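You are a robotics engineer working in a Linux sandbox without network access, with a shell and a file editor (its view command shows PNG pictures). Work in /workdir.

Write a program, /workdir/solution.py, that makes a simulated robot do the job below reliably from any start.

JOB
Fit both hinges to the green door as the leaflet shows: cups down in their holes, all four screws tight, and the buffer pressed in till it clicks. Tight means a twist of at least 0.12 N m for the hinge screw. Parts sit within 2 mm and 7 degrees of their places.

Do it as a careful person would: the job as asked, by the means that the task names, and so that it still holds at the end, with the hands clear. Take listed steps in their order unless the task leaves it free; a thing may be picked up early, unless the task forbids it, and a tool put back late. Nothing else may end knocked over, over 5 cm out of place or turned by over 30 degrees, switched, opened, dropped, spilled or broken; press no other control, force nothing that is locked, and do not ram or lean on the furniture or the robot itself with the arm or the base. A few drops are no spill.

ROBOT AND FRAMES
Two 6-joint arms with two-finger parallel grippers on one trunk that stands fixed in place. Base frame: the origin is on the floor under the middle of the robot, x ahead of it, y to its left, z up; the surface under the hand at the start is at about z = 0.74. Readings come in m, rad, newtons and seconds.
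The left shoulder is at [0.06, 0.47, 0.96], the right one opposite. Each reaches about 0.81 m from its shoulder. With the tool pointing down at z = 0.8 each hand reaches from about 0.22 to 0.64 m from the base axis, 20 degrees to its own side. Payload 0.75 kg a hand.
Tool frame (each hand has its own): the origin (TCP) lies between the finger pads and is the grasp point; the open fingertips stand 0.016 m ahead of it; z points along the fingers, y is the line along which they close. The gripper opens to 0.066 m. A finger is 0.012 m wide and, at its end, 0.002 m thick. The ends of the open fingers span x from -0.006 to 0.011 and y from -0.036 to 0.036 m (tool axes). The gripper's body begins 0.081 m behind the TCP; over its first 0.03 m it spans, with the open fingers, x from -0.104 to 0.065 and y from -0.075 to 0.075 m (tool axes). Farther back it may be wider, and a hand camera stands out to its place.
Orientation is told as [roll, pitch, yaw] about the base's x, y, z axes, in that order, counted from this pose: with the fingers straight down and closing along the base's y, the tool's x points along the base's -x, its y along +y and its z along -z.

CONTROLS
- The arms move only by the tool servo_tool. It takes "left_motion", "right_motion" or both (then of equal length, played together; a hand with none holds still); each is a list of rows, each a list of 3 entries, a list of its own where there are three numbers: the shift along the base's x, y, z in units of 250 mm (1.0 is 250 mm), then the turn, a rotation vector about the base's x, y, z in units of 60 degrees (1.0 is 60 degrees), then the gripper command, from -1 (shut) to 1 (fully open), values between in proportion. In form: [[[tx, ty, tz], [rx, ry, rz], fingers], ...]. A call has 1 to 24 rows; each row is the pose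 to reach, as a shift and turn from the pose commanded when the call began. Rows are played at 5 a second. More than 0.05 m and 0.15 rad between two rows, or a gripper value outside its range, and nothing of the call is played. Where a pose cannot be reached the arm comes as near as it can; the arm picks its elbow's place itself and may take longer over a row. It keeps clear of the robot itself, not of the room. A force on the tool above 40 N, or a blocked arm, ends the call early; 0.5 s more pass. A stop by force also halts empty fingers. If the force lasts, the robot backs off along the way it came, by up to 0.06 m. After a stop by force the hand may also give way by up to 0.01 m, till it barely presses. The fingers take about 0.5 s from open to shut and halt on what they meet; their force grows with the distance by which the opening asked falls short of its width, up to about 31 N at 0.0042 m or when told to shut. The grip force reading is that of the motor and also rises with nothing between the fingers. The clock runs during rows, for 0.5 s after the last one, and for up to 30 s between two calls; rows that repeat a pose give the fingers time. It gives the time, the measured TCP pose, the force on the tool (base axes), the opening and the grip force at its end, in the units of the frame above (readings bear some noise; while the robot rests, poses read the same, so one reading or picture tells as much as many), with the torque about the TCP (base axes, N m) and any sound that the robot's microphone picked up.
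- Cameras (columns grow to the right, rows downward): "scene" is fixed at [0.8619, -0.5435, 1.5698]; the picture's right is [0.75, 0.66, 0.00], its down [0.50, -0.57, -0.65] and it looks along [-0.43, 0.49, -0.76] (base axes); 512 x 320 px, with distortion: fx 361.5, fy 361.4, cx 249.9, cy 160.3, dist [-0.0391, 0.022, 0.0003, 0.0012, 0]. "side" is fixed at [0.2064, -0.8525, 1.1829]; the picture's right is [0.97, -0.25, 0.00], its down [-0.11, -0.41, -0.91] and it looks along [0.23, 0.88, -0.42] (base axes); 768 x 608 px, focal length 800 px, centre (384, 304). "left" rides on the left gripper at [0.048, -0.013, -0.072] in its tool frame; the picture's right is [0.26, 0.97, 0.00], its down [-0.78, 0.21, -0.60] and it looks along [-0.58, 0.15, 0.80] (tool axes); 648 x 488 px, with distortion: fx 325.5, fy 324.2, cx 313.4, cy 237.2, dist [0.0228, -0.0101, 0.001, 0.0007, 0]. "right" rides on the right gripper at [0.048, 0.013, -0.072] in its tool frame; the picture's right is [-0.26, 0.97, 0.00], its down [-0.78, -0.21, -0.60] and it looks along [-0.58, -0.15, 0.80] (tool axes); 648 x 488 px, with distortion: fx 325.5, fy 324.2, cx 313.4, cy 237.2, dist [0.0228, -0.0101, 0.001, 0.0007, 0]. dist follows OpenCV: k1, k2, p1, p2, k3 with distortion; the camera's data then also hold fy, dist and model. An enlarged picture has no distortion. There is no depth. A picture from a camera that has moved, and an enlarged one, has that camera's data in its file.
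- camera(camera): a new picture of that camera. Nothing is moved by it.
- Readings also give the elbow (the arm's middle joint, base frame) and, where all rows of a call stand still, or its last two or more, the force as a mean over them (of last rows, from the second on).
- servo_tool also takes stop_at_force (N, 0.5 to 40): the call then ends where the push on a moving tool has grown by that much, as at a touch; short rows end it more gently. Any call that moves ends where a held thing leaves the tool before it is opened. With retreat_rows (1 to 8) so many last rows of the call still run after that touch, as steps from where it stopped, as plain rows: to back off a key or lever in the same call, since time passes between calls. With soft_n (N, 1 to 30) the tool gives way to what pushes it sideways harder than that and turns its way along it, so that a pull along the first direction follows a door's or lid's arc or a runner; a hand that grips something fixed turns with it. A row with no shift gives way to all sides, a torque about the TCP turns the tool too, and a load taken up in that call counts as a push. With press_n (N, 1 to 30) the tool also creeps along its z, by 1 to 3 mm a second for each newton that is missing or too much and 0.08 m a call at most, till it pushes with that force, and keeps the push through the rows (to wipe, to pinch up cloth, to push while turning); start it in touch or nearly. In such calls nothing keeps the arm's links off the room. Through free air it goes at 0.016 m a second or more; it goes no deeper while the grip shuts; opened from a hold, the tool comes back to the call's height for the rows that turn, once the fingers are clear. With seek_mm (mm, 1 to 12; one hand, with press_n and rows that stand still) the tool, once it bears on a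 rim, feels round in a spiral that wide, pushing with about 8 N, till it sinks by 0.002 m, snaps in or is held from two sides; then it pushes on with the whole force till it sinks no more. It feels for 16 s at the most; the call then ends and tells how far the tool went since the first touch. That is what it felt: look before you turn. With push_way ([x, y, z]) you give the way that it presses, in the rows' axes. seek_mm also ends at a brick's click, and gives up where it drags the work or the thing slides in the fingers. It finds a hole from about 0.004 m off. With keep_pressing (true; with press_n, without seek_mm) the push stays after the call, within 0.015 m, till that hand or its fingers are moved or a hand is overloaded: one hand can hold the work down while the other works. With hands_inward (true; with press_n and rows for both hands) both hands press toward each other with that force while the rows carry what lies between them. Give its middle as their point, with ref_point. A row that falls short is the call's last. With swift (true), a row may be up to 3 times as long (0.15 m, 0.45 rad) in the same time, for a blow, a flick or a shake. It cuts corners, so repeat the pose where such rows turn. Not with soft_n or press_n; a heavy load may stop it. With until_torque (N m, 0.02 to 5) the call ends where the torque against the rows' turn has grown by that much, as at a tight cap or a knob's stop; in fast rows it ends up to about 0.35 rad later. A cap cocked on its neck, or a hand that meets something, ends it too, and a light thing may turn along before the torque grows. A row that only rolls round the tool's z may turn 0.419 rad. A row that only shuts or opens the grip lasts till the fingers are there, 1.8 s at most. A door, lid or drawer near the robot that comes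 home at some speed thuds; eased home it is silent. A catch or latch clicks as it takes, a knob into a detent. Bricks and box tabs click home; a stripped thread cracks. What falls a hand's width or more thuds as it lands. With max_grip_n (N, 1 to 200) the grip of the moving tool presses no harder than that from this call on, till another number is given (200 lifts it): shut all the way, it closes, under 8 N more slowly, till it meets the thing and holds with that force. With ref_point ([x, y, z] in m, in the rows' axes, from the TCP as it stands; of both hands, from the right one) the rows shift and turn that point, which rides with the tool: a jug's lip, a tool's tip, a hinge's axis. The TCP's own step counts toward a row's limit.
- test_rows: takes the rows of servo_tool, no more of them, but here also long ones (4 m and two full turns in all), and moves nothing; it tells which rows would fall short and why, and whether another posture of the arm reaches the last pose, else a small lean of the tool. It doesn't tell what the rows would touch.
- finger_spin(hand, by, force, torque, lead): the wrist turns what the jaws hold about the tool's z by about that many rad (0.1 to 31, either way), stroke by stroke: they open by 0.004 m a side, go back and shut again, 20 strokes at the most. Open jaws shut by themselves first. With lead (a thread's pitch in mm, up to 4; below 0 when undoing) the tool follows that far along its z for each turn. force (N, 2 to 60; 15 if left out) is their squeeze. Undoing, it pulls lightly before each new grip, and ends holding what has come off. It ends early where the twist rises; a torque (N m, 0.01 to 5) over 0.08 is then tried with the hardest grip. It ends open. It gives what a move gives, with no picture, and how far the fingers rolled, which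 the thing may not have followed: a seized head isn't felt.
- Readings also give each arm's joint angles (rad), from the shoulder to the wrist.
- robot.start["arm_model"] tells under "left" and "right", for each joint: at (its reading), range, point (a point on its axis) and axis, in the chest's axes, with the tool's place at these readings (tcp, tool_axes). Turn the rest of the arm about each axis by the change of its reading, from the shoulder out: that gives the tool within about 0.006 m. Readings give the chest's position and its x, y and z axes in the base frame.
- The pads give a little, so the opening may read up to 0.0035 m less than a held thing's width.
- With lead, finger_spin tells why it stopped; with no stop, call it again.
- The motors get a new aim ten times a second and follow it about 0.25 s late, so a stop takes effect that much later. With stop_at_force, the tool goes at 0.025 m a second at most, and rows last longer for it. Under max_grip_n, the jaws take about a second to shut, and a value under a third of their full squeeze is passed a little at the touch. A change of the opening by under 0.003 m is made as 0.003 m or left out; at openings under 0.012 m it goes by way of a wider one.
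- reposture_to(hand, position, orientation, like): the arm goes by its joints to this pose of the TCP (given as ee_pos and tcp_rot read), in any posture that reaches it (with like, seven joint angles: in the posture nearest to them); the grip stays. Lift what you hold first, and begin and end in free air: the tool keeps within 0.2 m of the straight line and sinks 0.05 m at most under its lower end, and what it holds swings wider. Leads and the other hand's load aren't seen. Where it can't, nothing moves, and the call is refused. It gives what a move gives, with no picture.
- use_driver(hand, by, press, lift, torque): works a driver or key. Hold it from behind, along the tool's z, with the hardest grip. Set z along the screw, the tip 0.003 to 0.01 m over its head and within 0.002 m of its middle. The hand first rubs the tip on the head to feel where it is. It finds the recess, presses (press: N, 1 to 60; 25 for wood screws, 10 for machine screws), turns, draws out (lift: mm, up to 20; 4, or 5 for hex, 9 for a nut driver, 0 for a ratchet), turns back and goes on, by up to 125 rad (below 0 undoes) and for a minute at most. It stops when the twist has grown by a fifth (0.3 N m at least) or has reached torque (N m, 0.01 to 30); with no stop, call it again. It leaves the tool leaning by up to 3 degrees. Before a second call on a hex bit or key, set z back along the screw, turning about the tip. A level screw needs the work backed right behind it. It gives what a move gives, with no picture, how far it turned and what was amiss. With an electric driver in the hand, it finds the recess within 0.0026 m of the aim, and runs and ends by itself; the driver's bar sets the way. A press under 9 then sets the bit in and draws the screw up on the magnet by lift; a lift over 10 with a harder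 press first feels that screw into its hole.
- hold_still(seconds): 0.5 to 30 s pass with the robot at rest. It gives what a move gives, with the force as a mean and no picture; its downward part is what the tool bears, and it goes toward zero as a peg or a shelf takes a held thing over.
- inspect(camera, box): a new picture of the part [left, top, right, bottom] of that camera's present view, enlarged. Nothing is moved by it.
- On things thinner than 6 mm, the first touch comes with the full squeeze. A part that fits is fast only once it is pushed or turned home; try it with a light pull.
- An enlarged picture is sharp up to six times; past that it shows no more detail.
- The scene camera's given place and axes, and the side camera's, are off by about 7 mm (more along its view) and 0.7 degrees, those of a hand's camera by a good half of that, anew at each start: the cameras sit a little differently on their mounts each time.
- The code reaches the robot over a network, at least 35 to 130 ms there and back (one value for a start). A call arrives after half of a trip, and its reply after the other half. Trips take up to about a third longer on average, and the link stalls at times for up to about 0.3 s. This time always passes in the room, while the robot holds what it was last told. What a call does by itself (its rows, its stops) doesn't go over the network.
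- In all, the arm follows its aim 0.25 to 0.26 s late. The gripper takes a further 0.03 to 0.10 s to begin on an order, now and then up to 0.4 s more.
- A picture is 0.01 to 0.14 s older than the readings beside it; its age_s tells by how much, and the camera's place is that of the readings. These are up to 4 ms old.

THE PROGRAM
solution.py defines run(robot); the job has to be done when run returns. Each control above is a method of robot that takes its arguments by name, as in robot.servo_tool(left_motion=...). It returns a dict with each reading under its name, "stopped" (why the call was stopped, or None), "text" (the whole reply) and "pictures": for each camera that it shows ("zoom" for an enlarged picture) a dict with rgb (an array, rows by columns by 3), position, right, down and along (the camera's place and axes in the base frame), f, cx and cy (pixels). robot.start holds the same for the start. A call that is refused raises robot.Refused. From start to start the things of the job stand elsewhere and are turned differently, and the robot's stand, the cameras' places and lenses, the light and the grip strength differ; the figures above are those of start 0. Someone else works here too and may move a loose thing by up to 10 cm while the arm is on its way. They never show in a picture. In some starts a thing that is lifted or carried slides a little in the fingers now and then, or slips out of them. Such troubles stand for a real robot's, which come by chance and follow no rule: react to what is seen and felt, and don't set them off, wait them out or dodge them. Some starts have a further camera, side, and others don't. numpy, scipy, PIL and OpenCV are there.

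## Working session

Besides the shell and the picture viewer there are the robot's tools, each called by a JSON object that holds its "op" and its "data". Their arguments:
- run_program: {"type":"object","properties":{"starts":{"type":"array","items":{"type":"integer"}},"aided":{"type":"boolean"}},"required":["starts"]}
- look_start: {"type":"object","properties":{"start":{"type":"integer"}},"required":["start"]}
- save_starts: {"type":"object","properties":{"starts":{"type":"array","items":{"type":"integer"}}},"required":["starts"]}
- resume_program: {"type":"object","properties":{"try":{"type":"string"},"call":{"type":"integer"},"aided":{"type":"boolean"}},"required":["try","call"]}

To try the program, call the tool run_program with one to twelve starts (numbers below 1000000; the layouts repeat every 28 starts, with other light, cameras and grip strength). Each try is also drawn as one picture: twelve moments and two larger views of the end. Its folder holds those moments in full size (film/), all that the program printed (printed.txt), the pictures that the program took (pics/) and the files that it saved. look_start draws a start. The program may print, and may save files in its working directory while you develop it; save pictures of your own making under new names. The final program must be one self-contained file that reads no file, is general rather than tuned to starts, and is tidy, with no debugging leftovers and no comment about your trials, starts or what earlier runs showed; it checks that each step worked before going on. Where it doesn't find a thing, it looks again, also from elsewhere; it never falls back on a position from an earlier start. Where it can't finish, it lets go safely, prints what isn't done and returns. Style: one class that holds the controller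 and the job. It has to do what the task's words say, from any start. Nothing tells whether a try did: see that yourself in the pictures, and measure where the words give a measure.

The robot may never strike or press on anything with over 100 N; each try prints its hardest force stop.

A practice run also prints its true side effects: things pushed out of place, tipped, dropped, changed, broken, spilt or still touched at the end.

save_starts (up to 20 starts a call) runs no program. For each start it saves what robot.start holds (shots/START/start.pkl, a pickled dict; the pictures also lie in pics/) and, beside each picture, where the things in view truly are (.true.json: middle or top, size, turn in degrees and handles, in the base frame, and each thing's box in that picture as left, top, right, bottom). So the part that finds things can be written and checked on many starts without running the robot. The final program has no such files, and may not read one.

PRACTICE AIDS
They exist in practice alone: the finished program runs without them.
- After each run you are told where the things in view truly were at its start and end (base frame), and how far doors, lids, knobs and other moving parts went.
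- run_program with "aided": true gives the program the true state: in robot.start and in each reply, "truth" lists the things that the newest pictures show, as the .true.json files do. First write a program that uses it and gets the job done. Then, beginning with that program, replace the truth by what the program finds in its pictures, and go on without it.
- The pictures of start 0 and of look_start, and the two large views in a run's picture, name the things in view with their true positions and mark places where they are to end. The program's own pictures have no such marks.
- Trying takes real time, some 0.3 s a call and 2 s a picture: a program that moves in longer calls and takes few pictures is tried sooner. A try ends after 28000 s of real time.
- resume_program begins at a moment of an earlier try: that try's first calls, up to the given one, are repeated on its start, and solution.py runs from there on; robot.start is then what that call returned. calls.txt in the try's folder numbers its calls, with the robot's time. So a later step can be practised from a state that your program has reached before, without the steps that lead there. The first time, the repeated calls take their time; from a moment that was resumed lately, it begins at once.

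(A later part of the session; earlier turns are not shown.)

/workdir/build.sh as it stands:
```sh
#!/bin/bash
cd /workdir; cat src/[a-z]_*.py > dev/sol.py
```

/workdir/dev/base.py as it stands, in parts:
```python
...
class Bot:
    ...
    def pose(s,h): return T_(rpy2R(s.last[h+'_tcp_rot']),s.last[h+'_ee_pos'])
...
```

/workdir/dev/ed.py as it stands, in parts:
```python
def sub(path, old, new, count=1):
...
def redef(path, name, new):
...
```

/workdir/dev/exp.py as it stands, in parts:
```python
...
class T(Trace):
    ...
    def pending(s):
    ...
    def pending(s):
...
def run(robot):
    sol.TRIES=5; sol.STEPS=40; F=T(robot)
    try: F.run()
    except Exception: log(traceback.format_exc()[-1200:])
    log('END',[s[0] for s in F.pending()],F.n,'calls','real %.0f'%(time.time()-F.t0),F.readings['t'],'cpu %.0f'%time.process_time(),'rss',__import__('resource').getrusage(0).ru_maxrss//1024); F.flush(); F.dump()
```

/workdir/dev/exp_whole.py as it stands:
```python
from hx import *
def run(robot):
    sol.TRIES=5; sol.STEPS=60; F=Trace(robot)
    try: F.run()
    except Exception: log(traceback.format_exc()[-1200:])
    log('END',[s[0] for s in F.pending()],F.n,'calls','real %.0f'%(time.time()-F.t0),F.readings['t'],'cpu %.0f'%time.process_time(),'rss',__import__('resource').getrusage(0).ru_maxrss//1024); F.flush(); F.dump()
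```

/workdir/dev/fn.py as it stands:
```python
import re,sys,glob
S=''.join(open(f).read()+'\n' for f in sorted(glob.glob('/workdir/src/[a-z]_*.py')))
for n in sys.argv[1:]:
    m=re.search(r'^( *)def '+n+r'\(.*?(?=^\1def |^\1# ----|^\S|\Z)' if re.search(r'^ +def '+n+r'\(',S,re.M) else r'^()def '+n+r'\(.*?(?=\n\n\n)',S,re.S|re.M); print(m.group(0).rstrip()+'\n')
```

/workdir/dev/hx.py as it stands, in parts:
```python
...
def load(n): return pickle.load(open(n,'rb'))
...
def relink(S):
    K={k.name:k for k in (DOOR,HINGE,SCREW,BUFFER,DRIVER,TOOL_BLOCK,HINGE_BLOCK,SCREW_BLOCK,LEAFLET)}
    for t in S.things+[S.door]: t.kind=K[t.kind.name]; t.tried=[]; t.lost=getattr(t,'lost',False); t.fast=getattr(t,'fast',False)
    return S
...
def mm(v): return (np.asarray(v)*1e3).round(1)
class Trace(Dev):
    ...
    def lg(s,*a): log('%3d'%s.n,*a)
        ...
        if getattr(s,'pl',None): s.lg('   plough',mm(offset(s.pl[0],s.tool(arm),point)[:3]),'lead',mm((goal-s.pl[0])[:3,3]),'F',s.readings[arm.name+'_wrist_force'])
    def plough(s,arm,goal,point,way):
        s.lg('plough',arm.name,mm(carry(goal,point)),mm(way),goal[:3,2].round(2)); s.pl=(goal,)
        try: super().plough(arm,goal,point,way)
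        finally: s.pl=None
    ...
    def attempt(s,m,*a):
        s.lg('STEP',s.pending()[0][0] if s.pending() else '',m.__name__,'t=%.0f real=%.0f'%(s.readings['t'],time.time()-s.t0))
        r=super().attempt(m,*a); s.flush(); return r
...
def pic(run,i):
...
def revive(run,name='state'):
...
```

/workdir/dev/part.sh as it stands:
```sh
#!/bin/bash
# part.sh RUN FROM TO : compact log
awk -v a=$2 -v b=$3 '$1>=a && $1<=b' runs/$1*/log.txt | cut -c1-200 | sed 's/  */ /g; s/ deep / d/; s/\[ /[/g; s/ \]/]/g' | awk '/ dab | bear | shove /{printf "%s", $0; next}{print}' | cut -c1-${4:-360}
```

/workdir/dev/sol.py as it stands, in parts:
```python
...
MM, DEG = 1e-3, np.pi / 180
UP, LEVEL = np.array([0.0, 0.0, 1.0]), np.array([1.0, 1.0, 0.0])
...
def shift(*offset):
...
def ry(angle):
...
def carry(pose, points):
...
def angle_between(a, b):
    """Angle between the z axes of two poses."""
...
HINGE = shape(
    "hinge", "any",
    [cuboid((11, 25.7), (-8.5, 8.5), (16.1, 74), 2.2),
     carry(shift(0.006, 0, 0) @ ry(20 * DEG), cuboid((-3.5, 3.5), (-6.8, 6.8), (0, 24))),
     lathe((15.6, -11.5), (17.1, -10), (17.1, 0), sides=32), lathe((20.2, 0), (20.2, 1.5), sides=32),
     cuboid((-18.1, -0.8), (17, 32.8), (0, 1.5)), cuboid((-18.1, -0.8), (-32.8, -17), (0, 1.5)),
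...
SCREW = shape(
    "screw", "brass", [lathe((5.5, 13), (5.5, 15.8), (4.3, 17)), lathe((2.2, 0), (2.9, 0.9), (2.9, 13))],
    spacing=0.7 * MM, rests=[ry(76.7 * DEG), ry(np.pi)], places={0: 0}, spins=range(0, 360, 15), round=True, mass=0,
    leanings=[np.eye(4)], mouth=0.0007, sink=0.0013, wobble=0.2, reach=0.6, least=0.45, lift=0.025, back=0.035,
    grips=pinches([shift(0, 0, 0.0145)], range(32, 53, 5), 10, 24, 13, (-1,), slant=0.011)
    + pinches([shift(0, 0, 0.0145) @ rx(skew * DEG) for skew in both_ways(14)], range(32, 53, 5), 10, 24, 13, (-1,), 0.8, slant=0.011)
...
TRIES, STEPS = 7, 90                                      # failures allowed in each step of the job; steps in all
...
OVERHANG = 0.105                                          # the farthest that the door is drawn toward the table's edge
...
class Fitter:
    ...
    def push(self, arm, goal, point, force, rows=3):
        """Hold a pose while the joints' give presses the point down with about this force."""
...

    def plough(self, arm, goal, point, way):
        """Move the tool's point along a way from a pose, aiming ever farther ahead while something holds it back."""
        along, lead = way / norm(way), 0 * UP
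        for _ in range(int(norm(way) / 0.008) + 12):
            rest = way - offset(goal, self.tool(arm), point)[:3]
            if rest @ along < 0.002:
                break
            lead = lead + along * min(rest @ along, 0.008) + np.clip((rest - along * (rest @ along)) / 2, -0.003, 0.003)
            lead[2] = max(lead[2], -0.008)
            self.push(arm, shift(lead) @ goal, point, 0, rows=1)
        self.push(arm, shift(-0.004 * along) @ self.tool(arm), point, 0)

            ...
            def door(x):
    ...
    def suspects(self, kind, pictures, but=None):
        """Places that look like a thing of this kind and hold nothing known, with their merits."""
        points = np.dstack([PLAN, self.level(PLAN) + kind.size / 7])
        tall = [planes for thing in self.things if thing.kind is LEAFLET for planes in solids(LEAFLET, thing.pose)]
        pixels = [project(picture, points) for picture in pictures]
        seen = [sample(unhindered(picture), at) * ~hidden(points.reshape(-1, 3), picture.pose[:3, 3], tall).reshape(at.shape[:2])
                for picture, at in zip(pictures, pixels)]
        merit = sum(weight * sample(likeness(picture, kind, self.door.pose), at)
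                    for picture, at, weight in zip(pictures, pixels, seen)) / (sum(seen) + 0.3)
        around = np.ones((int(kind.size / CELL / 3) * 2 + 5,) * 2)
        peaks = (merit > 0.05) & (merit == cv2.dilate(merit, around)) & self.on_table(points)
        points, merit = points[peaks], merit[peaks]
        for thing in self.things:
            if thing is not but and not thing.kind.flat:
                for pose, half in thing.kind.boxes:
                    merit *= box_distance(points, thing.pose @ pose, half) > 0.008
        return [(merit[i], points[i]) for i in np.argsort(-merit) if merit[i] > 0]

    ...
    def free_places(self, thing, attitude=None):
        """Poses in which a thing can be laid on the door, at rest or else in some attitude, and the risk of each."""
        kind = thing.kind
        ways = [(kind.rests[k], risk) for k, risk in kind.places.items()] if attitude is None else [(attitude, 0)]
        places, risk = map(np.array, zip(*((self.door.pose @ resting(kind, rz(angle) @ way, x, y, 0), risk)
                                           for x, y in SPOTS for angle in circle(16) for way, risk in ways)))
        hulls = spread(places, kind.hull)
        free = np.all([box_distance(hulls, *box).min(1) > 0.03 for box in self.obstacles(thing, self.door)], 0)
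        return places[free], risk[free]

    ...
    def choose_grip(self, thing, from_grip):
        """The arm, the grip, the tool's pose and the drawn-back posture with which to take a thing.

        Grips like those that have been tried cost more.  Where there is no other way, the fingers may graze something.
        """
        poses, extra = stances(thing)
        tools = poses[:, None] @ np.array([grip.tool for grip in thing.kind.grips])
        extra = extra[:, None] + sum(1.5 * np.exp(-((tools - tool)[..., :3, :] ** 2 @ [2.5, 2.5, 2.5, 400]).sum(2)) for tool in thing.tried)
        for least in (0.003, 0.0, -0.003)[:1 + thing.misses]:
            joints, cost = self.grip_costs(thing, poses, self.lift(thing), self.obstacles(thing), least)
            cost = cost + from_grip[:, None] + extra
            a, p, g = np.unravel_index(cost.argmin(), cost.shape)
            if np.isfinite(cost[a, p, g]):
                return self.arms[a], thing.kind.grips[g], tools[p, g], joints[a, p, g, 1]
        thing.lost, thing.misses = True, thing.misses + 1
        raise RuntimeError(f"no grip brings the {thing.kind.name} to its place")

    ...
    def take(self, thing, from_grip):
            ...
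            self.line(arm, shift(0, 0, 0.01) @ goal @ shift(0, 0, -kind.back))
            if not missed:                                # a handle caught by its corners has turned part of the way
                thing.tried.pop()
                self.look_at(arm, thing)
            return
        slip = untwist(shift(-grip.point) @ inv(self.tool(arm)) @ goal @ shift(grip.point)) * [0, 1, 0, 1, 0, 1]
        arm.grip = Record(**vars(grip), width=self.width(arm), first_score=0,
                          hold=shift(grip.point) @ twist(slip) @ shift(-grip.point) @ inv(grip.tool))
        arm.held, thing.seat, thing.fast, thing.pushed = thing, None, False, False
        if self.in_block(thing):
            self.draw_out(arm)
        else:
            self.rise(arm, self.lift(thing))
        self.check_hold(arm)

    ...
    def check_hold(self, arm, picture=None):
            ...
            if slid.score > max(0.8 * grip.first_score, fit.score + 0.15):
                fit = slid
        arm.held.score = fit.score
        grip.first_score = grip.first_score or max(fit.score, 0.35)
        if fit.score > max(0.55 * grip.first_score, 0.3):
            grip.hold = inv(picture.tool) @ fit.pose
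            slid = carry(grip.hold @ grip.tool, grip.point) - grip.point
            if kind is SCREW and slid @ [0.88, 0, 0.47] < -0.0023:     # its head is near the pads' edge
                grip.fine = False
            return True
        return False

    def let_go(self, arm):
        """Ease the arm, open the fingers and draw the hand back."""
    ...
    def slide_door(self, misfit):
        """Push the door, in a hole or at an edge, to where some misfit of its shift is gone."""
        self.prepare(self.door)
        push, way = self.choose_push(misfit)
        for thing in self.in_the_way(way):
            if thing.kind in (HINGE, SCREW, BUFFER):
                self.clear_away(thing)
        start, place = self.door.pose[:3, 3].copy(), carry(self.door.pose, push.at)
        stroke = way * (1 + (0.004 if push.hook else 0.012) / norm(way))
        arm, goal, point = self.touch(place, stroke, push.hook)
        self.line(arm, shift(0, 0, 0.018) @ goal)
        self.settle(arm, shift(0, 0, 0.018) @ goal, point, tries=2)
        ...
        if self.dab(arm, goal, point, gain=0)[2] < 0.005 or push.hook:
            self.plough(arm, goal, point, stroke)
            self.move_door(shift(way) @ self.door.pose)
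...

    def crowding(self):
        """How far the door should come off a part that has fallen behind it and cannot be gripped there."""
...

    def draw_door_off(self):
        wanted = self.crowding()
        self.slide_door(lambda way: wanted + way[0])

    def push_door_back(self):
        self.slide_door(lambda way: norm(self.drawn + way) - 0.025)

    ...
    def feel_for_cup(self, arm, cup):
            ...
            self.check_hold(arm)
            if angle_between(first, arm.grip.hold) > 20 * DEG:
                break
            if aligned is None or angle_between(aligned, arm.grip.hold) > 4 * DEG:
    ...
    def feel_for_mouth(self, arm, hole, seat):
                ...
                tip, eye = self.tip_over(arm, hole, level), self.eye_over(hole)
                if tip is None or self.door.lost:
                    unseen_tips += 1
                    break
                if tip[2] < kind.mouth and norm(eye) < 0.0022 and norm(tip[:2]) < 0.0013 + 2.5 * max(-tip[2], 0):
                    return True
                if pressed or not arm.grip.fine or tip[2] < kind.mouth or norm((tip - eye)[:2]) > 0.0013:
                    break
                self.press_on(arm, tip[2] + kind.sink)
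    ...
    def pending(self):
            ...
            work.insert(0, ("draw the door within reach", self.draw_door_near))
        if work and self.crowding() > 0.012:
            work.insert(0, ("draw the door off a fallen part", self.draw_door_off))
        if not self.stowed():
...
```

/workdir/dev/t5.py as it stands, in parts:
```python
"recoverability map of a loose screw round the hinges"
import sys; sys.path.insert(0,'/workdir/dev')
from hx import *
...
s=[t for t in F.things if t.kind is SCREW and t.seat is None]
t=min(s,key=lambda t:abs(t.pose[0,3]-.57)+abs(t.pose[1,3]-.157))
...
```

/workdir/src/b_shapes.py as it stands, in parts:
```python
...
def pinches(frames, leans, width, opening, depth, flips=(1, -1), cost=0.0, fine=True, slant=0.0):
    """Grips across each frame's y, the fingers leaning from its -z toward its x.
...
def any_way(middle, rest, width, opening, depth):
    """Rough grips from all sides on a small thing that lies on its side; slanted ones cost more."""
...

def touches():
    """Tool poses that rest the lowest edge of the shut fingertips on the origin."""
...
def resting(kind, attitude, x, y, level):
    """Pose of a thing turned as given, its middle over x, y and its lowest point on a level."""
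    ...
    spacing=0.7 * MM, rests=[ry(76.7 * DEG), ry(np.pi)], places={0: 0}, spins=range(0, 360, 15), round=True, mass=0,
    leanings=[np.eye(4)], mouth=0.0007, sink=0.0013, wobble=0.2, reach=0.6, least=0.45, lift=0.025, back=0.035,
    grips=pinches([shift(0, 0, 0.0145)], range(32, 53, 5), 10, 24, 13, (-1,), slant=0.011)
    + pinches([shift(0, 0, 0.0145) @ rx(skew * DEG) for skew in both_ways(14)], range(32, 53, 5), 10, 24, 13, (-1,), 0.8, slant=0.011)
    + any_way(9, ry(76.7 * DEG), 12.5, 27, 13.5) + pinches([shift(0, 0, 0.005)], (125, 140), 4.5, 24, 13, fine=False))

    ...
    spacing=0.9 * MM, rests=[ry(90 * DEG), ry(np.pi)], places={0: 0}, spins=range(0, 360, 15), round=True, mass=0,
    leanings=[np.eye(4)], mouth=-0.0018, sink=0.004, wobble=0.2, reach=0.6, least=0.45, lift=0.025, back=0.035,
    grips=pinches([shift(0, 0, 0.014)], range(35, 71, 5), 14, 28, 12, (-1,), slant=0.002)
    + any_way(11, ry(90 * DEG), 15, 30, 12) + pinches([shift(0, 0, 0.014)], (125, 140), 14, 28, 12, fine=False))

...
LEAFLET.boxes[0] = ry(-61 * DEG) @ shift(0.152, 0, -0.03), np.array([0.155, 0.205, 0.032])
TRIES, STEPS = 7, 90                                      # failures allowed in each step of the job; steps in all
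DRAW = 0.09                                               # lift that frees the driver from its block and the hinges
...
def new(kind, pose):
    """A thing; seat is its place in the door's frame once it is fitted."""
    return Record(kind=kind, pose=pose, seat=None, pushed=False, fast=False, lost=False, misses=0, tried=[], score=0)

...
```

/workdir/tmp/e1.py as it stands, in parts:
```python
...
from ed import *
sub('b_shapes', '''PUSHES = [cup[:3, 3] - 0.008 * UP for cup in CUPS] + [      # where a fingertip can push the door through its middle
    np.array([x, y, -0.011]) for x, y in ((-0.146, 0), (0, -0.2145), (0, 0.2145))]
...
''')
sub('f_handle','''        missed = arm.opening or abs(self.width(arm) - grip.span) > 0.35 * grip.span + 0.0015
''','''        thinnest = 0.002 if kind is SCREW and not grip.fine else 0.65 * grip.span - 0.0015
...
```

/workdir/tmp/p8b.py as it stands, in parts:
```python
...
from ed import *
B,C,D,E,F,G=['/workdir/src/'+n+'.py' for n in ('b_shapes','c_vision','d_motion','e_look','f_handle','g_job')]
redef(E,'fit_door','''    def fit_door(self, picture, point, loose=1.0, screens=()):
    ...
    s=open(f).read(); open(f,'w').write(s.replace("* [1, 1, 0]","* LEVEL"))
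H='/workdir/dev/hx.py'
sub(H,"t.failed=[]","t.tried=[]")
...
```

```bash
cd /workdir && cat > tmp/e2.py <<'EOF'
import sys; sys.path.insert(0,'/workdir/dev')
from ed import *
sub('b_shapes','''    + any_way(9, ry(76.7 * DEG), 12.5, 27, 13.5) + pinches([shift(0, 0, 0.005)], (125, 140), 4.5, 24, 13, fine=False))''',
'''    + any_way(9, ry(76.7 * DEG), 12.5, 27, 13.5) + by_the_stem(4.5))''')
sub('b_shapes','''    + any_way(11, ry(90 * DEG), 15, 30, 12) + pinches([shift(0, 0, 0.014)], (125, 140), 14, 28, 12, fine=False))''',
'''    + any_way(11, ry(90 * DEG), 15, 30, 12) + by_the_stem(6.5))''')
sub('b_shapes','''def touches():''','''def by_the_stem(width):
    """Rough grips on a small thing that stands on its head."""
    return pinches([shift(0, 0, 0.004)], (125, 135, 145, 160, 180), width, 24, 13, fine=False)


def touches():''')
sub('b_shapes','mouth=0.0007, sink=0.0013,','mouth=(-0.0028, 0.0007), sink=0.0013,')
sub('b_shapes','mouth=-0.0018, sink=0.004,','mouth=(-0.012, -0.0018), sink=0.004,')
sub('b_shapes','lost=False, misses=0,','lost=False, stranded=False, misses=0,')
sub('b_shapes','TRIES, STEPS = 7, 90  ','TRIES, STEPS = 12, 150')
sub('f_handle','''        places, risk = map(np.array, zip(*((self.door.pose @ resting(''','''        if kind.round and attitude is None and thing.pose[2, 2] < -0.9:      # held by the stem, it cannot be laid quite flat
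            ways += [(ry(100 * DEG), 0.5), (ry(np.pi), 1)]
        places, risk = map(np.array, zip(*((self.door.pose @ resting(''')
sub('f_handle','''        thing.lost, thing.misses = True, thing.misses + 1
''','''        thing.lost, thing.stranded, thing.misses = True, thing.misses > 1, thing.misses + 1
''')
sub('f_handle','''        arm.held, thing.seat, thing.fast, thing.pushed = thing, None, False, False
''','''        arm.held, thing.seat, thing.fast, thing.pushed, thing.stranded = thing, None, False, False, False
''')
sub('f_handle','''                grip.fine = False
            return True
        return False
''','''                grip.fine = False
            return True
        grip.fine = grip.fine and not search_wide
        return False
''')
sub('g_job','''            if angle_between(first, arm.grip.hold) > 20 * DEG:
''','''            if angle_between(first, arm.grip.hold) > 20 * DEG or not arm.grip.fine:
''')
sub('g_job','''                if tip is None or self.door.lost:
                    unseen_tips += 1
                    break
                if tip[2] < kind.mouth and norm(eye) < 0.0022 and norm(tip[:2]) < 0.0013 + 2.5 * max(-tip[2], 0):
                    return True
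                if pressed or not arm.grip.fine or tip[2] < kind.mouth or norm((tip - eye)[:2]) > 0.0013:
''','''                if tip is None or self.door.lost or tip[2] < kind.mouth[0]:
                    unseen_tips += 1
                    break
                inside = tip[2] < kind.mouth[1]
                if inside and norm(eye) < 0.0022 and norm(tip[:2]) < 0.0013 + 2.5 * max(-tip[2], 0):
                    return True
                if inside or pressed or not arm.grip.fine or norm((tip - eye)[:2]) > 0.0013:
''')
redef('g_job','crowding','''    def stranded(self):
        """The parts that lie ungripped on the far side of the door or behind it, while the door can still come nearer."""
        return [thing for thing in self.things if thing.stranded and self.drawn[0] > 0.015 - OVERHANG
                for x, y, _ in [carry(inv(self.door.pose), thing.pose[:3, 3])] if x > 0.05 and abs(y) < 0.25]
''')
redef('g_job','draw_door_off','''    def draw_door_off(self):
        stranded, wanted = self.stranded(), min(0.045, self.drawn[0] + OVERHANG)
        self.slide_door(lambda way: wanted + way[0])
        for thing in stranded:
            thing.stranded = False
''')
sub('g_job','''        if work and self.crowding() > 0.012:
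            work.insert(0, ("draw the door off a fallen part", self.draw_door_off))''','''        if work and self.stranded():
            work.insert(0, ("draw the door nearer to get at a part", self.draw_door_off))''')
sub('g_job','''            self.plough(arm, goal, point, stroke)''','''            self.plough(arm, goal, point, stroke, 8 * push.hook)''')
sub('d_motion','''    def plough(self, arm, goal, point, way):
        """Move the tool's point along a way from a pose, aiming ever farther ahead while something holds it back."""
        along, lead = way / norm(way), 0 * UP
''','''    def plough(self, arm, goal, point, way, force):
        """Move the tool's point along a way, pressing down and aiming ever farther ahead while it is held back."""
        along, lead = way / norm(way), 0 * UP
        self.push(arm, goal, point, force, rows=1)
''')
sub('d_motion','''            self.push(arm, shift(lead) @ goal, point, 0, rows=1)''','''            self.push(arm, shift(lead) @ goal, point, force, rows=1)''')
sub('e_look','''            if thing is not but and not thing.kind.flat:
''','''            if thing is not but and not thing.kind.flat and not (kind is SCREW and thing.kind is HINGE):
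''')
sub('/workdir/dev/hx.py','''def plough(s,arm,goal,point,way):''','''def plough(s,arm,goal,point,way,force):''')
sub('/workdir/dev/hx.py','''super().plough(arm,goal,point,way)''','''super().plough(arm,goal,point,way,force)''')
sub('/workdir/dev/hx.py','''t.fast=getattr(t,'fast',False)''','''t.fast=getattr(t,'fast',False); t.stranded=False''')
sub('/workdir/dev/hx.py','''        s.lg('STEP',s.pending()[0][0] if s.pending() else '',m.__name__''','''        if s.n>getattr(s,'limit',1300): sol.TRIES=0; raise SystemError('call limit')
        s.lg('STEP',next((p[0] for p in s.pending() if p[1]==m),''),m.__name__''')
EOF
python tmp/e2.py && ./build.sh && python dev/fn.py likeness salience && cat dev/t5.py
```

```text
def likeness(picture, kind, door):
    """How much the surroundings of each pixel look like a thing; the door's own patches look like a hinge."""
    measure = salience(picture, "orange" if kind is DRIVER else kind.look).copy()
    for patch in PATCHES * (kind is HINGE):
        cv2.fillConvexPoly(measure, cv2.convexHull(project(picture, carry(door, patch)).astype(np.int32)), 0.1)
    return cv2.GaussianBlur(measure, (0, 0), kind.size * table_scale(picture) / 7)

def salience(picture, look):
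    """How much each pixel looks like a small thing on bare wood or on the door."""
    dots, covered = table_scale(picture), unhindered(picture) < 0.99
    tone = (tones(picture) - picture.tint)[tuple(distance_transform_edt(covered, return_indices=True)[1])]
    coarse = np.clip(tone * 100 + 128, 0, 255).astype(np.uint8)
    ground = (cv2.medianBlur(coarse, min(int(0.03 * dots) * 2 + 3, 201)) - 128.0) / 100
    (a, b, v), (da, db, dv) = np.moveaxis(ground, 2, 0), np.moveaxis(tone - ground, 2, 0)
    wood, door = (abs(a - 0.02) < 0.1) & (abs(b) < 0.13) & (v > -0.6), (a > 0.18) & (b > -0.18) & (v > -0.1)
    measure = {"brass": (wood | door) * (a + da > -0.25) * db / 0.3,
               "white": (wood | door) * (b + db < -0.1) * np.minimum(dv / 0.3, -db / 0.05),
               "orange": coloured(picture, "orange"),
               "any": wood * (da - db - 0.03) / 0.1 + door * (abs(dv) - 0.1) / 0.3}[look]
    return (np.clip(measure, 0, 1) * ~covered).astype(np.float32)

"recoverability map of a loose screw round the hinges"
import sys; sys.path.insert(0,'/workdir/dev')
from hx import *
F=revive(sys.argv[1] if len(sys.argv)>1 else '053_start46')
print(mm(F.door.pose[:3,3]),mm(overreach(F.door.pose)))
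s=[t for t in F.things if t.kind is SCREW and t.seat is None]
t=min(s,key=lambda t:abs(t.pose[0,3]-.57)+abs(t.pose[1,3]-.157))
F.things=[o for o in F.things if o is t or o.kind is not SCREW or o.seat is not None]
tg=rolled(F.door.pose@PILOTS[3])
t.pose=shift(.3,0,.76)
pl,fp,fg=F.prospects(t,tg,SCREW.lift)
print('finite grips',np.isfinite(fg).sum(1),len(SCREW.grips),'upside',fg[:,-4:])
xs=np.arange(.05,.2001,.01)
for name,atts in (('lying',[rz(a)@SCREW.rests[0] for a in circle(4)+.3]),('head',[SCREW.rests[1]])):
  print(name,'x=',(xs*1e3).round())
  for y in np.arange(.04,.2001,.015):
    row=''
    for x in xs:
        p=carry(F.door.pose,[x,y,0]); ok=n=0
        for A in atts:
            t.pose=resting(SCREW,A,*p[:2],F.level(p[:2]))
            if min(box_distance(carry(t.pose,SCREW.hull),*b).min() for b in F.obstacles(t))<-.0015: continue
            n+=1; poses,extra=stances(t)
            c=F.grip_costs(t,poses[::2],SCREW.lift,F.obstacles(t),-.003)[1]+fg[:,None]
            ok+=np.isfinite(c).any()
        row+=' %d/%d'%(ok,n) if n else '  . '
    print('%4d'%(y*1e3),row)
```

```bash
cd /workdir && cat > tmp/t8.py <<'EOF'
import sys; sys.path.insert(0,'/workdir/dev')
from hx import *
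F=revive('058_start94'); F.table=load('/workdir/runs/058_start94/state.pkl').table
t=[t for t in F.things if t.kind is SCREW and t.lost][0]; print(mm(t.pose[:3,3]))
for i in range(101,135):
    p=pic('058_start94',i)
    if p.point is None:
        S=F.suspects(SCREW,[p],t); print(i,[(round(float(m),2),mm(x[:2]).round().tolist()) for m,x in S[:4]])
EOF
python tmp/t8.py; sed -i 's/^t.pose=shift(.3,0,.76)$/t.pose=shift(.3,0,.76)@ry(np.pi)/; s/fg\[:,-4:\]/fg[:,-10:]/' dev/t5.py; time python dev/t5.py 058_start97
```

```text
[505.6 204.2 760.4]
102 [(0.63, [495.0, 235.0]), (0.21, [555.0, 235.0]), (0.19, [555.0, 195.0]), (0.17, [700.0, 195.0])]
106 [(0.64, [495.0, 235.0]), (0.2, [550.0, 190.0]), (0.19, [555.0, 230.0]), (0.13, [700.0, 190.0])]
110 [(0.59, [495.0, 235.0]), (0.25, [305.0, 105.0]), (0.22, [555.0, 245.0]), (0.16, [550.0, 205.0])]
115 [(0.26, [280.0, 315.0]), (0.16, [410.0, 310.0]), (0.12, [275.0, 470.0]), (0.09, [280.0, 370.0])]
119 [(0.29, [525.0, 210.0]), (0.27, [505.0, 405.0]), (0.19, [575.0, 370.0]), (0.19, [540.0, 245.0])]
123 [(0.58, [495.0, 235.0]), (0.17, [540.0, 240.0]), (0.17, [535.0, -40.0]), (0.14, [700.0, 190.0])]
127 [(0.22, [395.0, -95.0]), (0.19, [305.0, 100.0]), (0.16, [290.0, 300.0]), (0.16, [280.0, 325.0])]
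131 [(0.19, [305.0, 100.0]), (0.17, [420.0, -110.0]), (0.14, [580.0, 260.0]), (0.12, [550.0, 115.0])]
[419.5 -46.2 757.8] -56.6
finite grips [140 140] 153 upside [[10.2  10.24 10.3  10.37 10.36 10.33 14.25 14.46 14.21 14.4 ]
 [10.19 10.21 10.28 10.34 10.34 10.3  14.25 14.23 14.24 14.22]]
lying x= [ 50.  60.  70.  80.  90. 100. 110. 120. 130. 140. 150. 160. 170. 180. 190. 200.]
  40  4/4 4/4 4/4 4/4 4/4 4/4 4/4 4/4  .  0/4 0/4 4/4 4/4 4/4 4/4 2/4
  55  4/4 4/4 4/4 4/4 4/4 4/4 4/4 4/4 4/4 0/4 0/4 4/4 4/4 4/4 1/4 0/4
  70  4/4 4/4 4/4 4/4 4/4 4/4 4/4 4/4  .  0/4 0/4 4/4 1/4 0/4 0/4 0/4
  84  4/4 4/4 4/4 4/4 2/2 3/3 4/4 4/4  .  0/4 0/4 1/4 0/4 0/4 0/4 0/4
 100  4/4 4/4 4/4 4/4 4/4  .   .  4/4 4/4 0/4 0/4 0/4 0/4 0/4 0/4 0/4
 114  4/4 4/4 4/4 4/4  .   .   .   .   .  0/4 0/4 0/4 2/4 2/4 1/4 1/4
 130  4/4 4/4 4/4 4/4 4/4  .   .  4/4 4/4 0/4 1/4 4/4 4/4 4/4 4/4 1/4
 145  4/4 4/4 4/4 4/4 3/3 2/2 4/4 4/4  .  0/4 4/4 4/4 4/4 4/4 4/4 4/4
 160  4/4 4/4 4/4 4/4 4/4 4/4 4/4 4/4 4/4 0/4 4/4 4/4 4/4 4/4 4/4 4/4
 175  4/4 4/4 4/4 4/4 4/4 4/4 4/4 4/4  .  0/4 4/4 4/4 4/4 4/4 4/4 4/4
 190  4/4 4/4 4/4 4/4 4/4 4/4 4/4 4/4 4/4 0/4 4/4 4/4 4/4 4/4 4/4 4/4
head x= [ 50.  60.  70.  80.  90. 100. 110. 120. 130. 140. 150. 160. 170. 180. 190. 200.]
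  40  1/1 1/1 1/1 1/1 1/1 1/1 1/1 1/1  .  1/1 1/1 1/1 1/1 1/1 1/1 1/1
  55  1/1 1/1 1/1 1/1 1/1 1/1 1/1 1/1 1/1 1/1 1/1 1/1 1/1 1/1 1/1 0/1
  70  1/1 1/1 1/1 1/1 1/1 1/1 1/1 1/1  .  1/1 1/1 1/1 1/1 1/1 0/1 0/1
  84  1/1 1/1 1/1 1/1 1/1 1/1 1/1 1/1  .  0/1 1/1 1/1 0/1 0/1 0/1 0/1
 100  1/1 1/1 1/1 1/1 1/1  .   .  1/1 1/1 0/1 1/1 0/1 0/1 0/1 0/1 0/1
 114  1/1 1/1 1/1 1/1  .   .   .   .   .  1/1 1/1 1/1 0/1 0/1 1/1 1/1
 130  1/1 1/1 1/1 1/1 1/1  .   .  1/1 1/1 0/1 1/1 1/1 1/1 1/1 1/1 1/1
 145  1/1 1/1 1/1 1/1 1/1 1/1 1/1 1/1  .  1/1 1/1 1/1 1/1 1/1 1/1 1/1
 160  1/1 1/1 1/1 1/1 1/1 1/1 1/1 1/1 1/1 1/1 1/1 1/1 1/1 1/1 1/1 1/1
 175  1/1 1/1 1/1 1/1 1/1 1/1 1/1 1/1  .  1/1 1/1 1/1 1/1 1/1 1/1 1/1
 190  1/1 1/1 1/1 1/1 1/1 1/1 1/1 1/1 1/1 1/1 1/1 1/1 1/1 1/1 1/1 1/1
real	1m2.176s
user	1m1.634s
sys	0m0.710s
```

```bash
cd /workdir && sed -i 's/sol.TRIES=5; sol.STEPS=40; F=T(robot)/F=T(robot); F.limit=900/' dev/exp_drop.py && sed -i 's/sol.TRIES=5; sol.STEPS=60; F=Trace(robot)/F=Trace(robot)/' dev/exp_whole.py && cp dev/exp_drop.py dev/exp.py
```

```text
(no output)
```

{"op": "run_program", "data": {"starts": [84,97,74,75,109], "aided": true}}

```text
start 84: the program ran to its end; ended at 1175 s after 513 calls; force stops 0; side effects: none; picture: runs/059_start84/film.png
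truly, at the start (base frame, m): concealed hinge middle [0.722, 0.323, 0.783], turned 64.0 degrees; concealed hinge middle [0.426, 0.445, 0.763], turned 63.0 degrees; hinge screw middle [0.438, -0.378, 0.744], turned 162.0 degrees; hinge screw middle [0.389, -0.262, 0.744], turned -49.0 degrees; hinge screw middle [0.386, -0.18, 0.744], turned -137.0 degrees; hinge screw middle [0.6, -0.245, 0.744], turned -126.0 degrees; door buffer middle [0.464, -0.42, 0.748], turned 9.0 degrees; screw block middle [0.495, -0.3, 0.749], turned -90.0 degrees; electric cross screwdriver middle [0.733, -0.274, 0.899], turned -83.0 degrees; wall unit door middle [0.555, 0.0, 0.749], turned -90.0 degrees; way bar (green end pushed in: it drives in; red: o middle [0.729, -0.274, 0.848], slid to 0.005 (shut -0.005, open 0.005); cross screwdriver middle [0.745, -0.357, 0.841], turned -83.0 degrees
truly, at the end (base frame, m): concealed hinge middle [0.649, -0.101, 0.789], turned -90.0 degrees; concealed hinge middle [0.651, 0.13, 0.789], turned -90.0 degrees; hinge screw middle [0.637, -0.076, 0.766], turned -132.0 degrees; hinge screw middle [0.639, 0.154, 0.766], turned 130.0 degrees; hinge screw middle [0.637, -0.124, 0.766], turned 104.0 degrees; hinge screw middle [0.639, 0.106, 0.766], turned -161.0 degrees; door buffer middle [0.464, -0.42, 0.748], turned 9.0 degrees; screw block middle [0.495, -0.3, 0.749], turned -90.0 degrees
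truly, parts that move: way bar (green end pushed in: it drives in; red: o slides from -5 (shut) to 5 (open) mm: 5 at the start, 5 to 5 on the way, 5 at the end; electric cross screwdriver shaft turns from 0 (shut) to 360 (open) degrees: -0 at the start, -0 to -0 on the way, -0 at the end

start 97: the program ran to its end; ended at 1916 s after 907 calls; force stops 0; side effects: none; picture: runs/059_start97/film.png
truly, at the start (base frame, m): concealed hinge middle [0.628, 0.43, 0.783], turned 177.0 degrees; concealed hinge middle [0.382, 0.347, 0.763], turned 64.0 degrees; hinge screw middle [0.587, -0.363, 0.744], turned -77.0 degrees; hinge screw middle [0.344, -0.066, 0.744], turned 97.0 degrees; hinge screw middle [0.324, -0.154, 0.744], turned -135.0 degrees; hinge screw middle [0.562, -0.257, 0.744], turned -42.0 degrees; door buffer middle [0.516, -0.365, 0.748], turned 103.0 degrees; screw block middle [0.445, -0.3, 0.749], turned -90.0 degrees; electric cross screwdriver middle [0.724, -0.257, 0.899], turned -52.0 degrees; way bar (green end pushed in: it drives in; red: o middle [0.72, -0.26, 0.848], slid to 0.005 (shut -0.005, open 0.005); electric cross screwdriver shaft middle [0.725, -0.257, 0.795], turned to -0.0 degrees (shut 0.0, open 360.0); cross screwdriver middle [0.777, -0.322, 0.841], turned -52.0 degrees; tool block middle [0.751, -0.29, 0.775], turned -52.0 degrees; wall unit door middle [0.505, 0.0, 0.749], turned -90.0 degrees
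truly, at the end (base frame, m): concealed hinge middle [0.629, 0.117, 0.789], turned -91.0 degrees; concealed hinge middle [0.633, -0.113, 0.789], turned -89.0 degrees; hinge screw middle [0.622, -0.137, 0.766], turned -140.0 degrees; hinge screw middle [0.617, 0.093, 0.766], turned -50.0 degrees; hinge screw middle [0.616, 0.141, 0.766], turned -177.0 degrees; hinge screw middle [0.621, -0.089, 0.766], turned -169.0 degrees; door buffer middle [0.516, -0.365, 0.748], turned 103.0 degrees; wall unit door middle [0.521, 0.0, 0.749], turned -89.0 degrees; electric cross screwdriver shaft middle [0.725, -0.257, 0.795], turned to -0.0 degrees (shut 0.0, open 360.0); way bar (green end pushed in: it drives in; red: o middle [0.72, -0.26, 0.848], slid to 0.005 (shut -0.005, open 0.005); electric cross screwdriver middle [0.724, -0.257, 0.899], turned -52.0 degrees; tool block middle [0.751, -0.29, 0.775], turned -52.0 degrees; screw block middle [0.445, -0.3, 0.749], turned -90.0 degrees; cross screwdriver middle [0.777, -0.322, 0.841], turned -52.0 degrees; leaflet middle [0.841, 0.097, 0.873], turned -93.0 degrees; hinge block middle [0.552, 0.303, 0.749], turned -97.0 degrees
truly, parts that move: way bar (green end pushed in: it drives in; red: o slides from -5 (shut) to 5 (open) mm: 5 at the start, 5 to 5 on the way, 5 at the end; electric cross screwdriver shaft turns from 0 (shut) to 360 (open) degrees: -0 at the start, -0 to -0 on the way, -0 at the end

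start 74: the program ran to its end; ended at 1725 s after 775 calls; force stops 1, the hardest at 40 N; side effects: none; picture: runs/059_start74/film.png
truly, at the start (base frame, m): concealed hinge middle [0.378, 0.278, 0.783], turned 98.0 degrees; concealed hinge middle [0.709, 0.339, 0.783], turned -28.0 degrees; hinge screw middle [0.341, -0.26, 0.744], turned -159.0 degrees; hinge screw middle [0.588, -0.243, 0.744], turned -151.0 degrees; hinge screw middle [0.516, -0.459, 0.744], turned -167.0 degrees; hinge screw middle [0.325, -0.147, 0.744], turned -161.0 degrees; door buffer middle [0.53, -0.294, 0.748], turned -15.0 degrees; screw block middle [0.445, -0.3, 0.749], turned -90.0 degrees; electric cross screwdriver middle [0.671, -0.279, 0.899], turned -63.0 degrees; way bar (green end pushed in: it drives in; red: o middle [0.667, -0.281, 0.848], slid to 0.005 (shut -0.005, open 0.005); cross screwdriver middle [0.71, -0.353, 0.841], turned -63.0 degrees; electric cross screwdriver shaft middle [0.672, -0.279, 0.795], turned to -0.0 degrees (shut 0.0, open 360.0); tool block middle [0.691, -0.317, 0.775], turned -63.0 degrees; wall unit door middle [0.505, 0.0, 0.749], turned -90.0 degrees
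truly, at the end (base frame, m): concealed hinge middle [0.524, -0.116, 0.789], turned -92.0 degrees; concealed hinge middle [0.527, 0.114, 0.789], turned -92.0 degrees; hinge screw middle [0.511, -0.14, 0.766], turned -107.0 degrees; hinge screw middle [0.659, 0.065, 0.744], turned 78.0 degrees; hinge screw middle [0.52, 0.135, 0.763], turned 73.0 degrees; hinge screw middle [0.515, 0.09, 0.766], turned -106.0 degrees; door buffer middle [0.53, -0.294, 0.748], turned -15.0 degrees; screw block middle [0.445, -0.3, 0.749], turned -90.0 degrees; hinge block middle [0.515, 0.31, 0.749], turned -90.0 degrees
truly, parts that move: way bar (green end pushed in: it drives in; red: o slides from -5 (shut) to 5 (open) mm: 5 at the start, 5 to 5 on the way, 5 at the end; electric cross screwdriver shaft turns from 0 (shut) to 360 (open) degrees: -0 at the start, -0 to -0 on the way, -0 at the end
not done: set screw 2
not done: tighten screw 1
not done: tighten screw 2
not done: tighten screw 3
not done: tighten screw 4
not done: shift the door back
not done: set the buffer
not done: press the buffer in

start 75: the program ran to its end; ended at 1747 s after 746 calls; force stops 0; side effects: none; picture: runs/059_start75/film.png
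truly, at the start (base frame, m): concealed hinge middle [0.375, 0.362, 0.763], turned 101.0 degrees; concealed hinge middle [0.703, 0.292, 0.783], turned -132.0 degrees; hinge screw middle [0.4, -0.225, 0.744], turned 102.0 degrees; hinge screw middle [0.399, -0.096, 0.744], turned -107.0 degrees; hinge screw middle [0.413, -0.394, 0.744], turned 146.0 degrees; hinge screw middle [0.598, -0.3, 0.744], turned -115.0 degrees; door buffer middle [0.57, -0.238, 0.748], turned -54.0 degrees; wall unit door middle [0.555, 0.0, 0.749], turned -90.0 degrees; screw block middle [0.495, -0.3, 0.749], turned -90.0 degrees; hinge block middle [0.509, 0.297, 0.749], turned -91.0 degrees; electric cross screwdriver middle [0.744, -0.284, 0.899], turned -85.0 degrees; way bar (green end pushed in: it drives in; red: o middle [0.739, -0.285, 0.848], slid to 0.005 (shut -0.005, open 0.005); cross screwdriver middle [0.752, -0.368, 0.841], turned -85.0 degrees
truly, at the end (base frame, m): concealed hinge middle [0.574, 0.117, 0.789], turned -92.0 degrees; concealed hinge middle [0.572, -0.112, 0.789], turned -88.0 degrees; hinge screw middle [0.56, -0.136, 0.766], turned -122.0 degrees; hinge screw middle [0.561, 0.094, 0.766], turned 143.0 degrees; hinge screw middle [0.561, 0.142, 0.766], turned -150.0 degrees; hinge screw middle [0.702, -0.132, 0.748], turned -135.0 degrees; door buffer middle [0.57, -0.238, 0.748], turned -54.0 degrees; screw block middle [0.495, -0.3, 0.749], turned -90.0 degrees; hinge block middle [0.509, 0.297, 0.749], turned -91.0 degrees
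truly, parts that move: way bar (green end pushed in: it drives in; red: o slides from -5 (shut) to 5 (open) mm: 5 at the start, 5 to 5 on the way, 5 at the end; electric cross screwdriver shaft turns from 0 (shut) to 360 (open) degrees: -0 at the start, -0 to -0 on the way, -0 at the end
not done: set screw 2
not done: tighten screw 1
not done: tighten screw 2
not done: tighten screw 3
not done: tighten screw 4
not done: shift the door back
not done: set the buffer
not done: press the buffer in

start 109: the program ran to its end; ended at 1596 s after 620 calls; force stops 0; side effects: none; picture: runs/059_start109/film.png
truly, at the start (base frame, m): concealed hinge middle [0.627, 0.333, 0.783], turned 21.0 degrees; concealed hinge middle [0.697, 0.192, 0.783], turned 60.0 degrees; hinge screw middle [0.601, -0.469, 0.744], turned 30.0 degrees; hinge screw middle [0.643, -0.358, 0.744], turned -99.0 degrees; hinge screw middle [0.542, -0.542, 0.744], turned 143.0 degrees; hinge screw middle [0.586, -0.418, 0.744], turned -118.0 degrees; door buffer middle [0.399, -0.331, 0.748], turned -159.0 degrees; screw block middle [0.495, -0.4, 0.749], turned -90.0 degrees; wall unit door middle [0.555, -0.1, 0.749], turned -90.0 degrees; hinge block middle [0.565, 0.21, 0.749], turned -90.0 degrees; cross screwdriver middle [0.746, -0.445, 0.841], turned -100.0 degrees; electric cross screwdriver middle [0.76, -0.362, 0.899], turned -100.0 degrees; way bar (green end pushed in: it drives in; red: o middle [0.755, -0.362, 0.848], slid to 0.005 (shut -0.005, open 0.005)
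truly, at the end (base frame, m): concealed hinge middle [0.664, -0.156, 0.768], turned -85.0 degrees; concealed hinge middle [0.615, 0.069, 0.789], turned -86.0 degrees; hinge screw middle [0.421, -0.212, 0.762], turned -93.0 degrees; hinge screw middle [0.603, 0.045, 0.766], turned -157.0 degrees; hinge screw middle [0.542, -0.542, 0.744], turned 143.0 degrees; hinge screw middle [0.728, -0.183, 0.744], turned -44.0 degrees; door buffer middle [0.399, -0.331, 0.748], turned -159.0 degrees; screw block middle [0.495, -0.4, 0.749], turned -90.0 degrees
truly, parts that move: way bar (green end pushed in: it drives in; red: o slides from -5 (shut) to 5 (open) mm: 5 at the start, 5 to 5 on the way, 5 at the end; electric cross screwdriver shaft turns from 0 (shut) to 360 (open) degrees: -0 at the start, -0 to -0 on the way, -0 at the end
not done: set screw 1
not done: set screw 4
not done: set screw 2
not done: tighten screw 1
not done: tighten screw 2
not done: tighten screw 3
not done: tighten screw 4
not done: shift the door back
not done: set the buffer
not done: press the buffer in
```

```bash
cd /workdir; cat > dev/steps.sh <<'EOF'
#!/bin/bash
# one short line of steps per run
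for d in "$@"; do echo "== ${d#runs/}"; awk '/STEP/{sub(/ t=.*/,"");sub(/STEP /,"");$NF="";sub(/draw the door nearer to get at a part/,"PULL");sub(/draw the door within reach/,"draw");sub(/see whether a screw is in its hole/,"see");sub(/find the parts and the tools/,"survey");sub(/ screw/,"");printf "%s|",$0;next} /FAIL/{sub(/\|.*/,"");sub(/FAIL /,"!");sub(/no grip brings the /,"nogrip ");sub(/ to its place/,"");sub(/the /,"");printf "%s|",substr($0,1,44);next} /^END|Error/{printf " %s",substr($0,1,30)}' $d/log.txt | sed 's/ |/|/g; s/  */ /g'; echo; done
EOF
chmod +x dev/steps.sh; dev/steps.sh runs/059* | cut -c1-1500
```

```text
== 059_start109
0 survey|78 draw|109 draw|139 fit hinge 1|172 !nogrip hinge|173 fit hinge 1|229 fit hinge 2|264 !hinge left the fingers|265 fit hinge 2|306 !hinge left the fingers|307 fit hinge 2|331 !hinge left the fingers|332 fit hinge 2|392 set 3|448 set 1|466 !screw left the fingers|467 set 1|490 !dropped for test|491 see|496 set 1|503 !nogrip screw|504 set 1|506 !nogrip screw|507 set 1|524 !door is not where it was|525 find the door|529 set 1|534 !door is not where it was|535 find the door|539 set 1|544 !door is not where it was|545 find the door|549 set 1|552 !screw left the fingers|553 set 1|572 !door is not where it was|573 find the door|577 set 1|582 !door is not where it was|583 find the door|587 set 1|592 !door is not where it was|593 find the door|597 set 1|602 !door is not where it was|603 find the door|607|609|618| END ['set screw 1', 'set screw
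== 059_start74
0 survey|73 fit hinge 1|124 fit hinge 2|180 set 3|243 !dropped for test|244 see|249 set 3|252 !nogrip screw|253 set 3|255 !nogrip screw|256 set 3|258 !nogrip screw|259 PULL|309 set 3|368 !left arm was stopped: stopped in row 8|369 fit hinge 2|426 !hinge does not sit right|427 fit hinge 2|464 set 3|546 !screw does not find its hole|547 fit hinge 2|578 set 3|607 set 1|639 set 4|645 !nogrip screw|646 PULL|674 set 4|678 !nogrip screw|679 set 4|733 see|736 set 2|739 !nogrip screw|740 set 2|742 !nogrip screw|743 set 2|745 !nogrip screw|746 set 2|748 !nogrip screw|749 set 2|751 !nogrip screw|752 set 2|754 !nogrip screw|755 set 2|757 !nogrip screw|758 set 2|760 !nogrip screw|761 set 2|763 !nogrip screw|764 set 2|766 !nogrip screw|767 set 2|769 !nogrip screw|770 set 2|772 !nogrip screw|773|775| END ['set screw 2', 'tighten s
== 059_start75
0 survey|75 fit hinge 1|130 fit hinge 2|191 set 3|223 !hole is not where it was|223 find the door|230 set 3|278 set 1|321 !dropped for test|322 see|327 fit hinge 1|358 set 1|360 !nogrip screw|361 set 1|363 !nogrip screw|364 set 1|366 !nogrip screw|367 PULL|398 set 1|428 set 4|466 !screw left the fingers|467 set 4|474 !nogrip screw|475 set 4|477 !nogrip screw|478 set 4|530 set 2|535 !nogrip screw|536 PULL|561 !door does not slide|562 PULL|590 set 2|592 !nogrip screw|593 set 2|605 !nogrip screw|606 set 2|617 !nogrip screw|618 set 2|647 !nogrip screw|648 set 2|668 !nogrip screw|669 set 2|699 !nogrip screw|700 set 2|702 !nogrip screw|703 set 2|734 !nogrip screw|735 set 2|737 !nogrip screw|738 set 2|740 !nogrip screw|741 set 2|743 !nogrip screw|744|744| END ['set screw 2', 'tighten s
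== 059_start84
0 survey|72 draw|100 fit hinge 1|156 fit hinge 2|191 set 3|232 !dropped for test|233 see|238 set 3|255 !screw left the fingers|256 set 3|308 !screw does not find its hole|309 set 3|338 set 1|355 !screw left the fingers|356 set 1|419 set 4|480 set 2|510|510| END [] 513 calls real 1156 117
== 059_start97
0 survey|75 fit hinge 1|129 fit hinge 2|163 set 3|199 !screw left the fingers|200 set 3|222 !screw left the fingers|223 set 3|284 !screw does not find its hole|285 fit hinge 2|321 set 3|344 !screw left the fingers|345 see|350 set 3|403 set 1|447 !dropped for test|448 see|453 set 1|458 !nogrip screw|459 set 1|461 !nogrip screw|462 set 1|573 !door is not where it was|574 find the door|578 set 1|600 !hole is not where it was|601 find the door|606 fit hinge 1|647 set 1|734 set 4|841 set 2| if s.n>getattr(s,'limit',1 SystemError: call limit END [] 907 calls real 2062 191
```

```bash
cd /workdir && dev/part.sh 059_start109 505 530 250;  echo; dev/part.sh 059_start74 345 372 250
```

```text
506 examine screw [725. -187. 743.] True 0.75
506 FAIL no grip brings the screw to its place | 
507 STEP set screw 1 stand t=1282 real=1272
507 grip screw right fine z [0.53 0. -0.85] x [-0.8 0. -0.5] q [-0.2 0.6 1.9 -1.6 -0.5 -2.2]
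511 refine screw True 0.76 moved 2 axis 0 spin 0 pic 119
513 dab [-1.1 -0.2 0.8] d0 514 dab [-0.3 0.4 -0.1] d0 515 dab [1.6 -0.9 -0.7] d0.002 516 dab [1. -0.8 -0.6] d0.002 517 shut w 9.7
519 hold True 0.81 w 9.7 [1.1 -1.5 -1.] [0.9 -0.3 0.7] pic 120
523 hold True 0.77 w 9.7 [0.7 -2.3 -0.8] [0.9 -0.4 0.8] pic 121
524 door False 0.13 [509.5 -53.3] 1.97 hinge -0.4 [5.0, 2.0] pic 122
524 door False 0.17 [509.5 -53.3] 1.97 hinge -0.4 [5.0, 2.0] pic 122
524 FAIL the door is not where it was | 
525 STEP find the door find_door t=1325 real=1315
529 door True 0.70 [507. -53.7] 1.94 pic 123
529 STEP set screw 1 stand t=1337 real=1328

345 door True 0.67 [460.1 4.1] 0.32 hinge 2.5 [2.0, 0.0] pic 75
347 dab [-0.5 0.5 -2.] d0 348 dab [-0.2 -0. -0.5] d0 349 dab [2.3 -0.5 3.8] d0.003 350 hold True 0.54 w 9.5 [-2.6 -12.1 -0.1] [2.3 -0.4 -1.1] pic 76
350 door True 0.64 [456.2 1.2] 0.32 hinge 3.0 [2.0, 0.0] pic 76
350 tip [-12.1 2.5 -0.] ([0.544, 0.093, 0.767], 10)
351 dab [-1.6 1.3 -2.7] d0 352 dab [1.4 -1.5 3.1] d0 353 hold True 0.51 w 9.3 [-1.2 -13.4 -0.9] [2.1 -0.4 -1.7] pic 77
353 door True 0.48 [459.1 0.3] 1.20 hinge 2.5 [2.0, 0.0] pic 77
353 tip [0.4 -2.3 8.5] ([0.559, 0.089, 0.774], 5)
354 dab [2.7 -0.3 3.] d0.0013 355 hold True 0.59 w 9.3 [-0.5 -13.1 -0.8] [2.1 -0.3 -1.6] pic 78
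355 door True 0.50 [460.9 -2.1] 1.93 hinge 2.1 [4.0, 0.0] pic 78
355 tip [2.9 0.9 2.7] ([0.562, 0.091, 0.769], 8)
356 dab [1.7 0.1 3.] d0.0013 357 hold True 0.55 w 9.2 [0.5 -15.5 -1.2] [2.2 -0.3 -1.6] pic 79
357 door True 0.50 [461.3 -2.3] 2.16 hinge 2.2 [3.0, 0.0] pic 79
357 tip [2.9 -0.5 3.1] ([0.562, 0.09, 0.769], 4)
358 dab [-1.8 -0.2 3.2] d0.0013 359 hold True 0.51 w 9.2 [1.3 -16.7 -1.7] [2.2 -0.3 -1.5] pic 80
359 door True 0.52 [461.5 -2.3] 2.16 hinge 1.0 [3.0, 0.0] pic 80
359 tip [-0.7 -0.4 3.1] ([0.558, 0.09, 0.769], 5)
360 press_on 4.4
361 hold True 0.61 w 9.2 [1.1 -17.2 -1.2] [1.6 -0.3 -0.1] pic 81
361 door True 0.53 [461.5 -2.6] 2.16 hinge 1.3 [3.0, 0.0] pic 81
361 tip [0.7 -0.4 1.8] ([0.559, 0.09, 0.769], 5)
362 dab [-0.4 -0.3 2.] d0.0013 363 hold True 0.57 w 9.2 [1.5 -16.5 -1.2] [1.6 -0.2 -0.2] pic 82
363 door True 0.53 [461.7 -2.5] 2.16 hinge 3.3 [5.0, 0.0] pic 82
363 tip [0. -0.2 1.8] ([0.558, 0.09, 0.769], 7)
364 dab [-0.1 -0.5 2.1] d0.0013 365 hold True 0.55 w 9.2 [1.7 -16.9 -1.3] [1.6 -0.2 -0.3] pic 83
365 door True 0.53 [461.4 -2.8] 2.21 hinge 4.5 [5.0, 0.0] pic 83
365 tip [2.6 -0.5 1.9] ([0.56, 0.09, 0.769], 6)
366 press_on 3.2
367 hold True 0.60 w 9.2 [2.1 -17. -1.4] [1.6 -0.2 -0.2] pic 84
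367 door True 0.55 [462. -3.5] 2.38 hinge 3.1 [5.0, 0.0] pic 84
367 tip [2.5 -0.4 1.8] ([0.561, 0.089, 0.769], 6)
368 FAIL the left arm was stopped: stopped in row 8 (left hand): the force on the tool passed its limit at 40 N (the readings are from after the stop); the commanded pose is now the measured one | 
369 STEP fit hinge 2 fit_hinge t=867 real=853
371 take_aim False
372 hold True 0.55 w 9.5 [4. -29.4 -2.5] [-0.4 -0.6 -0.1] pic 85
```

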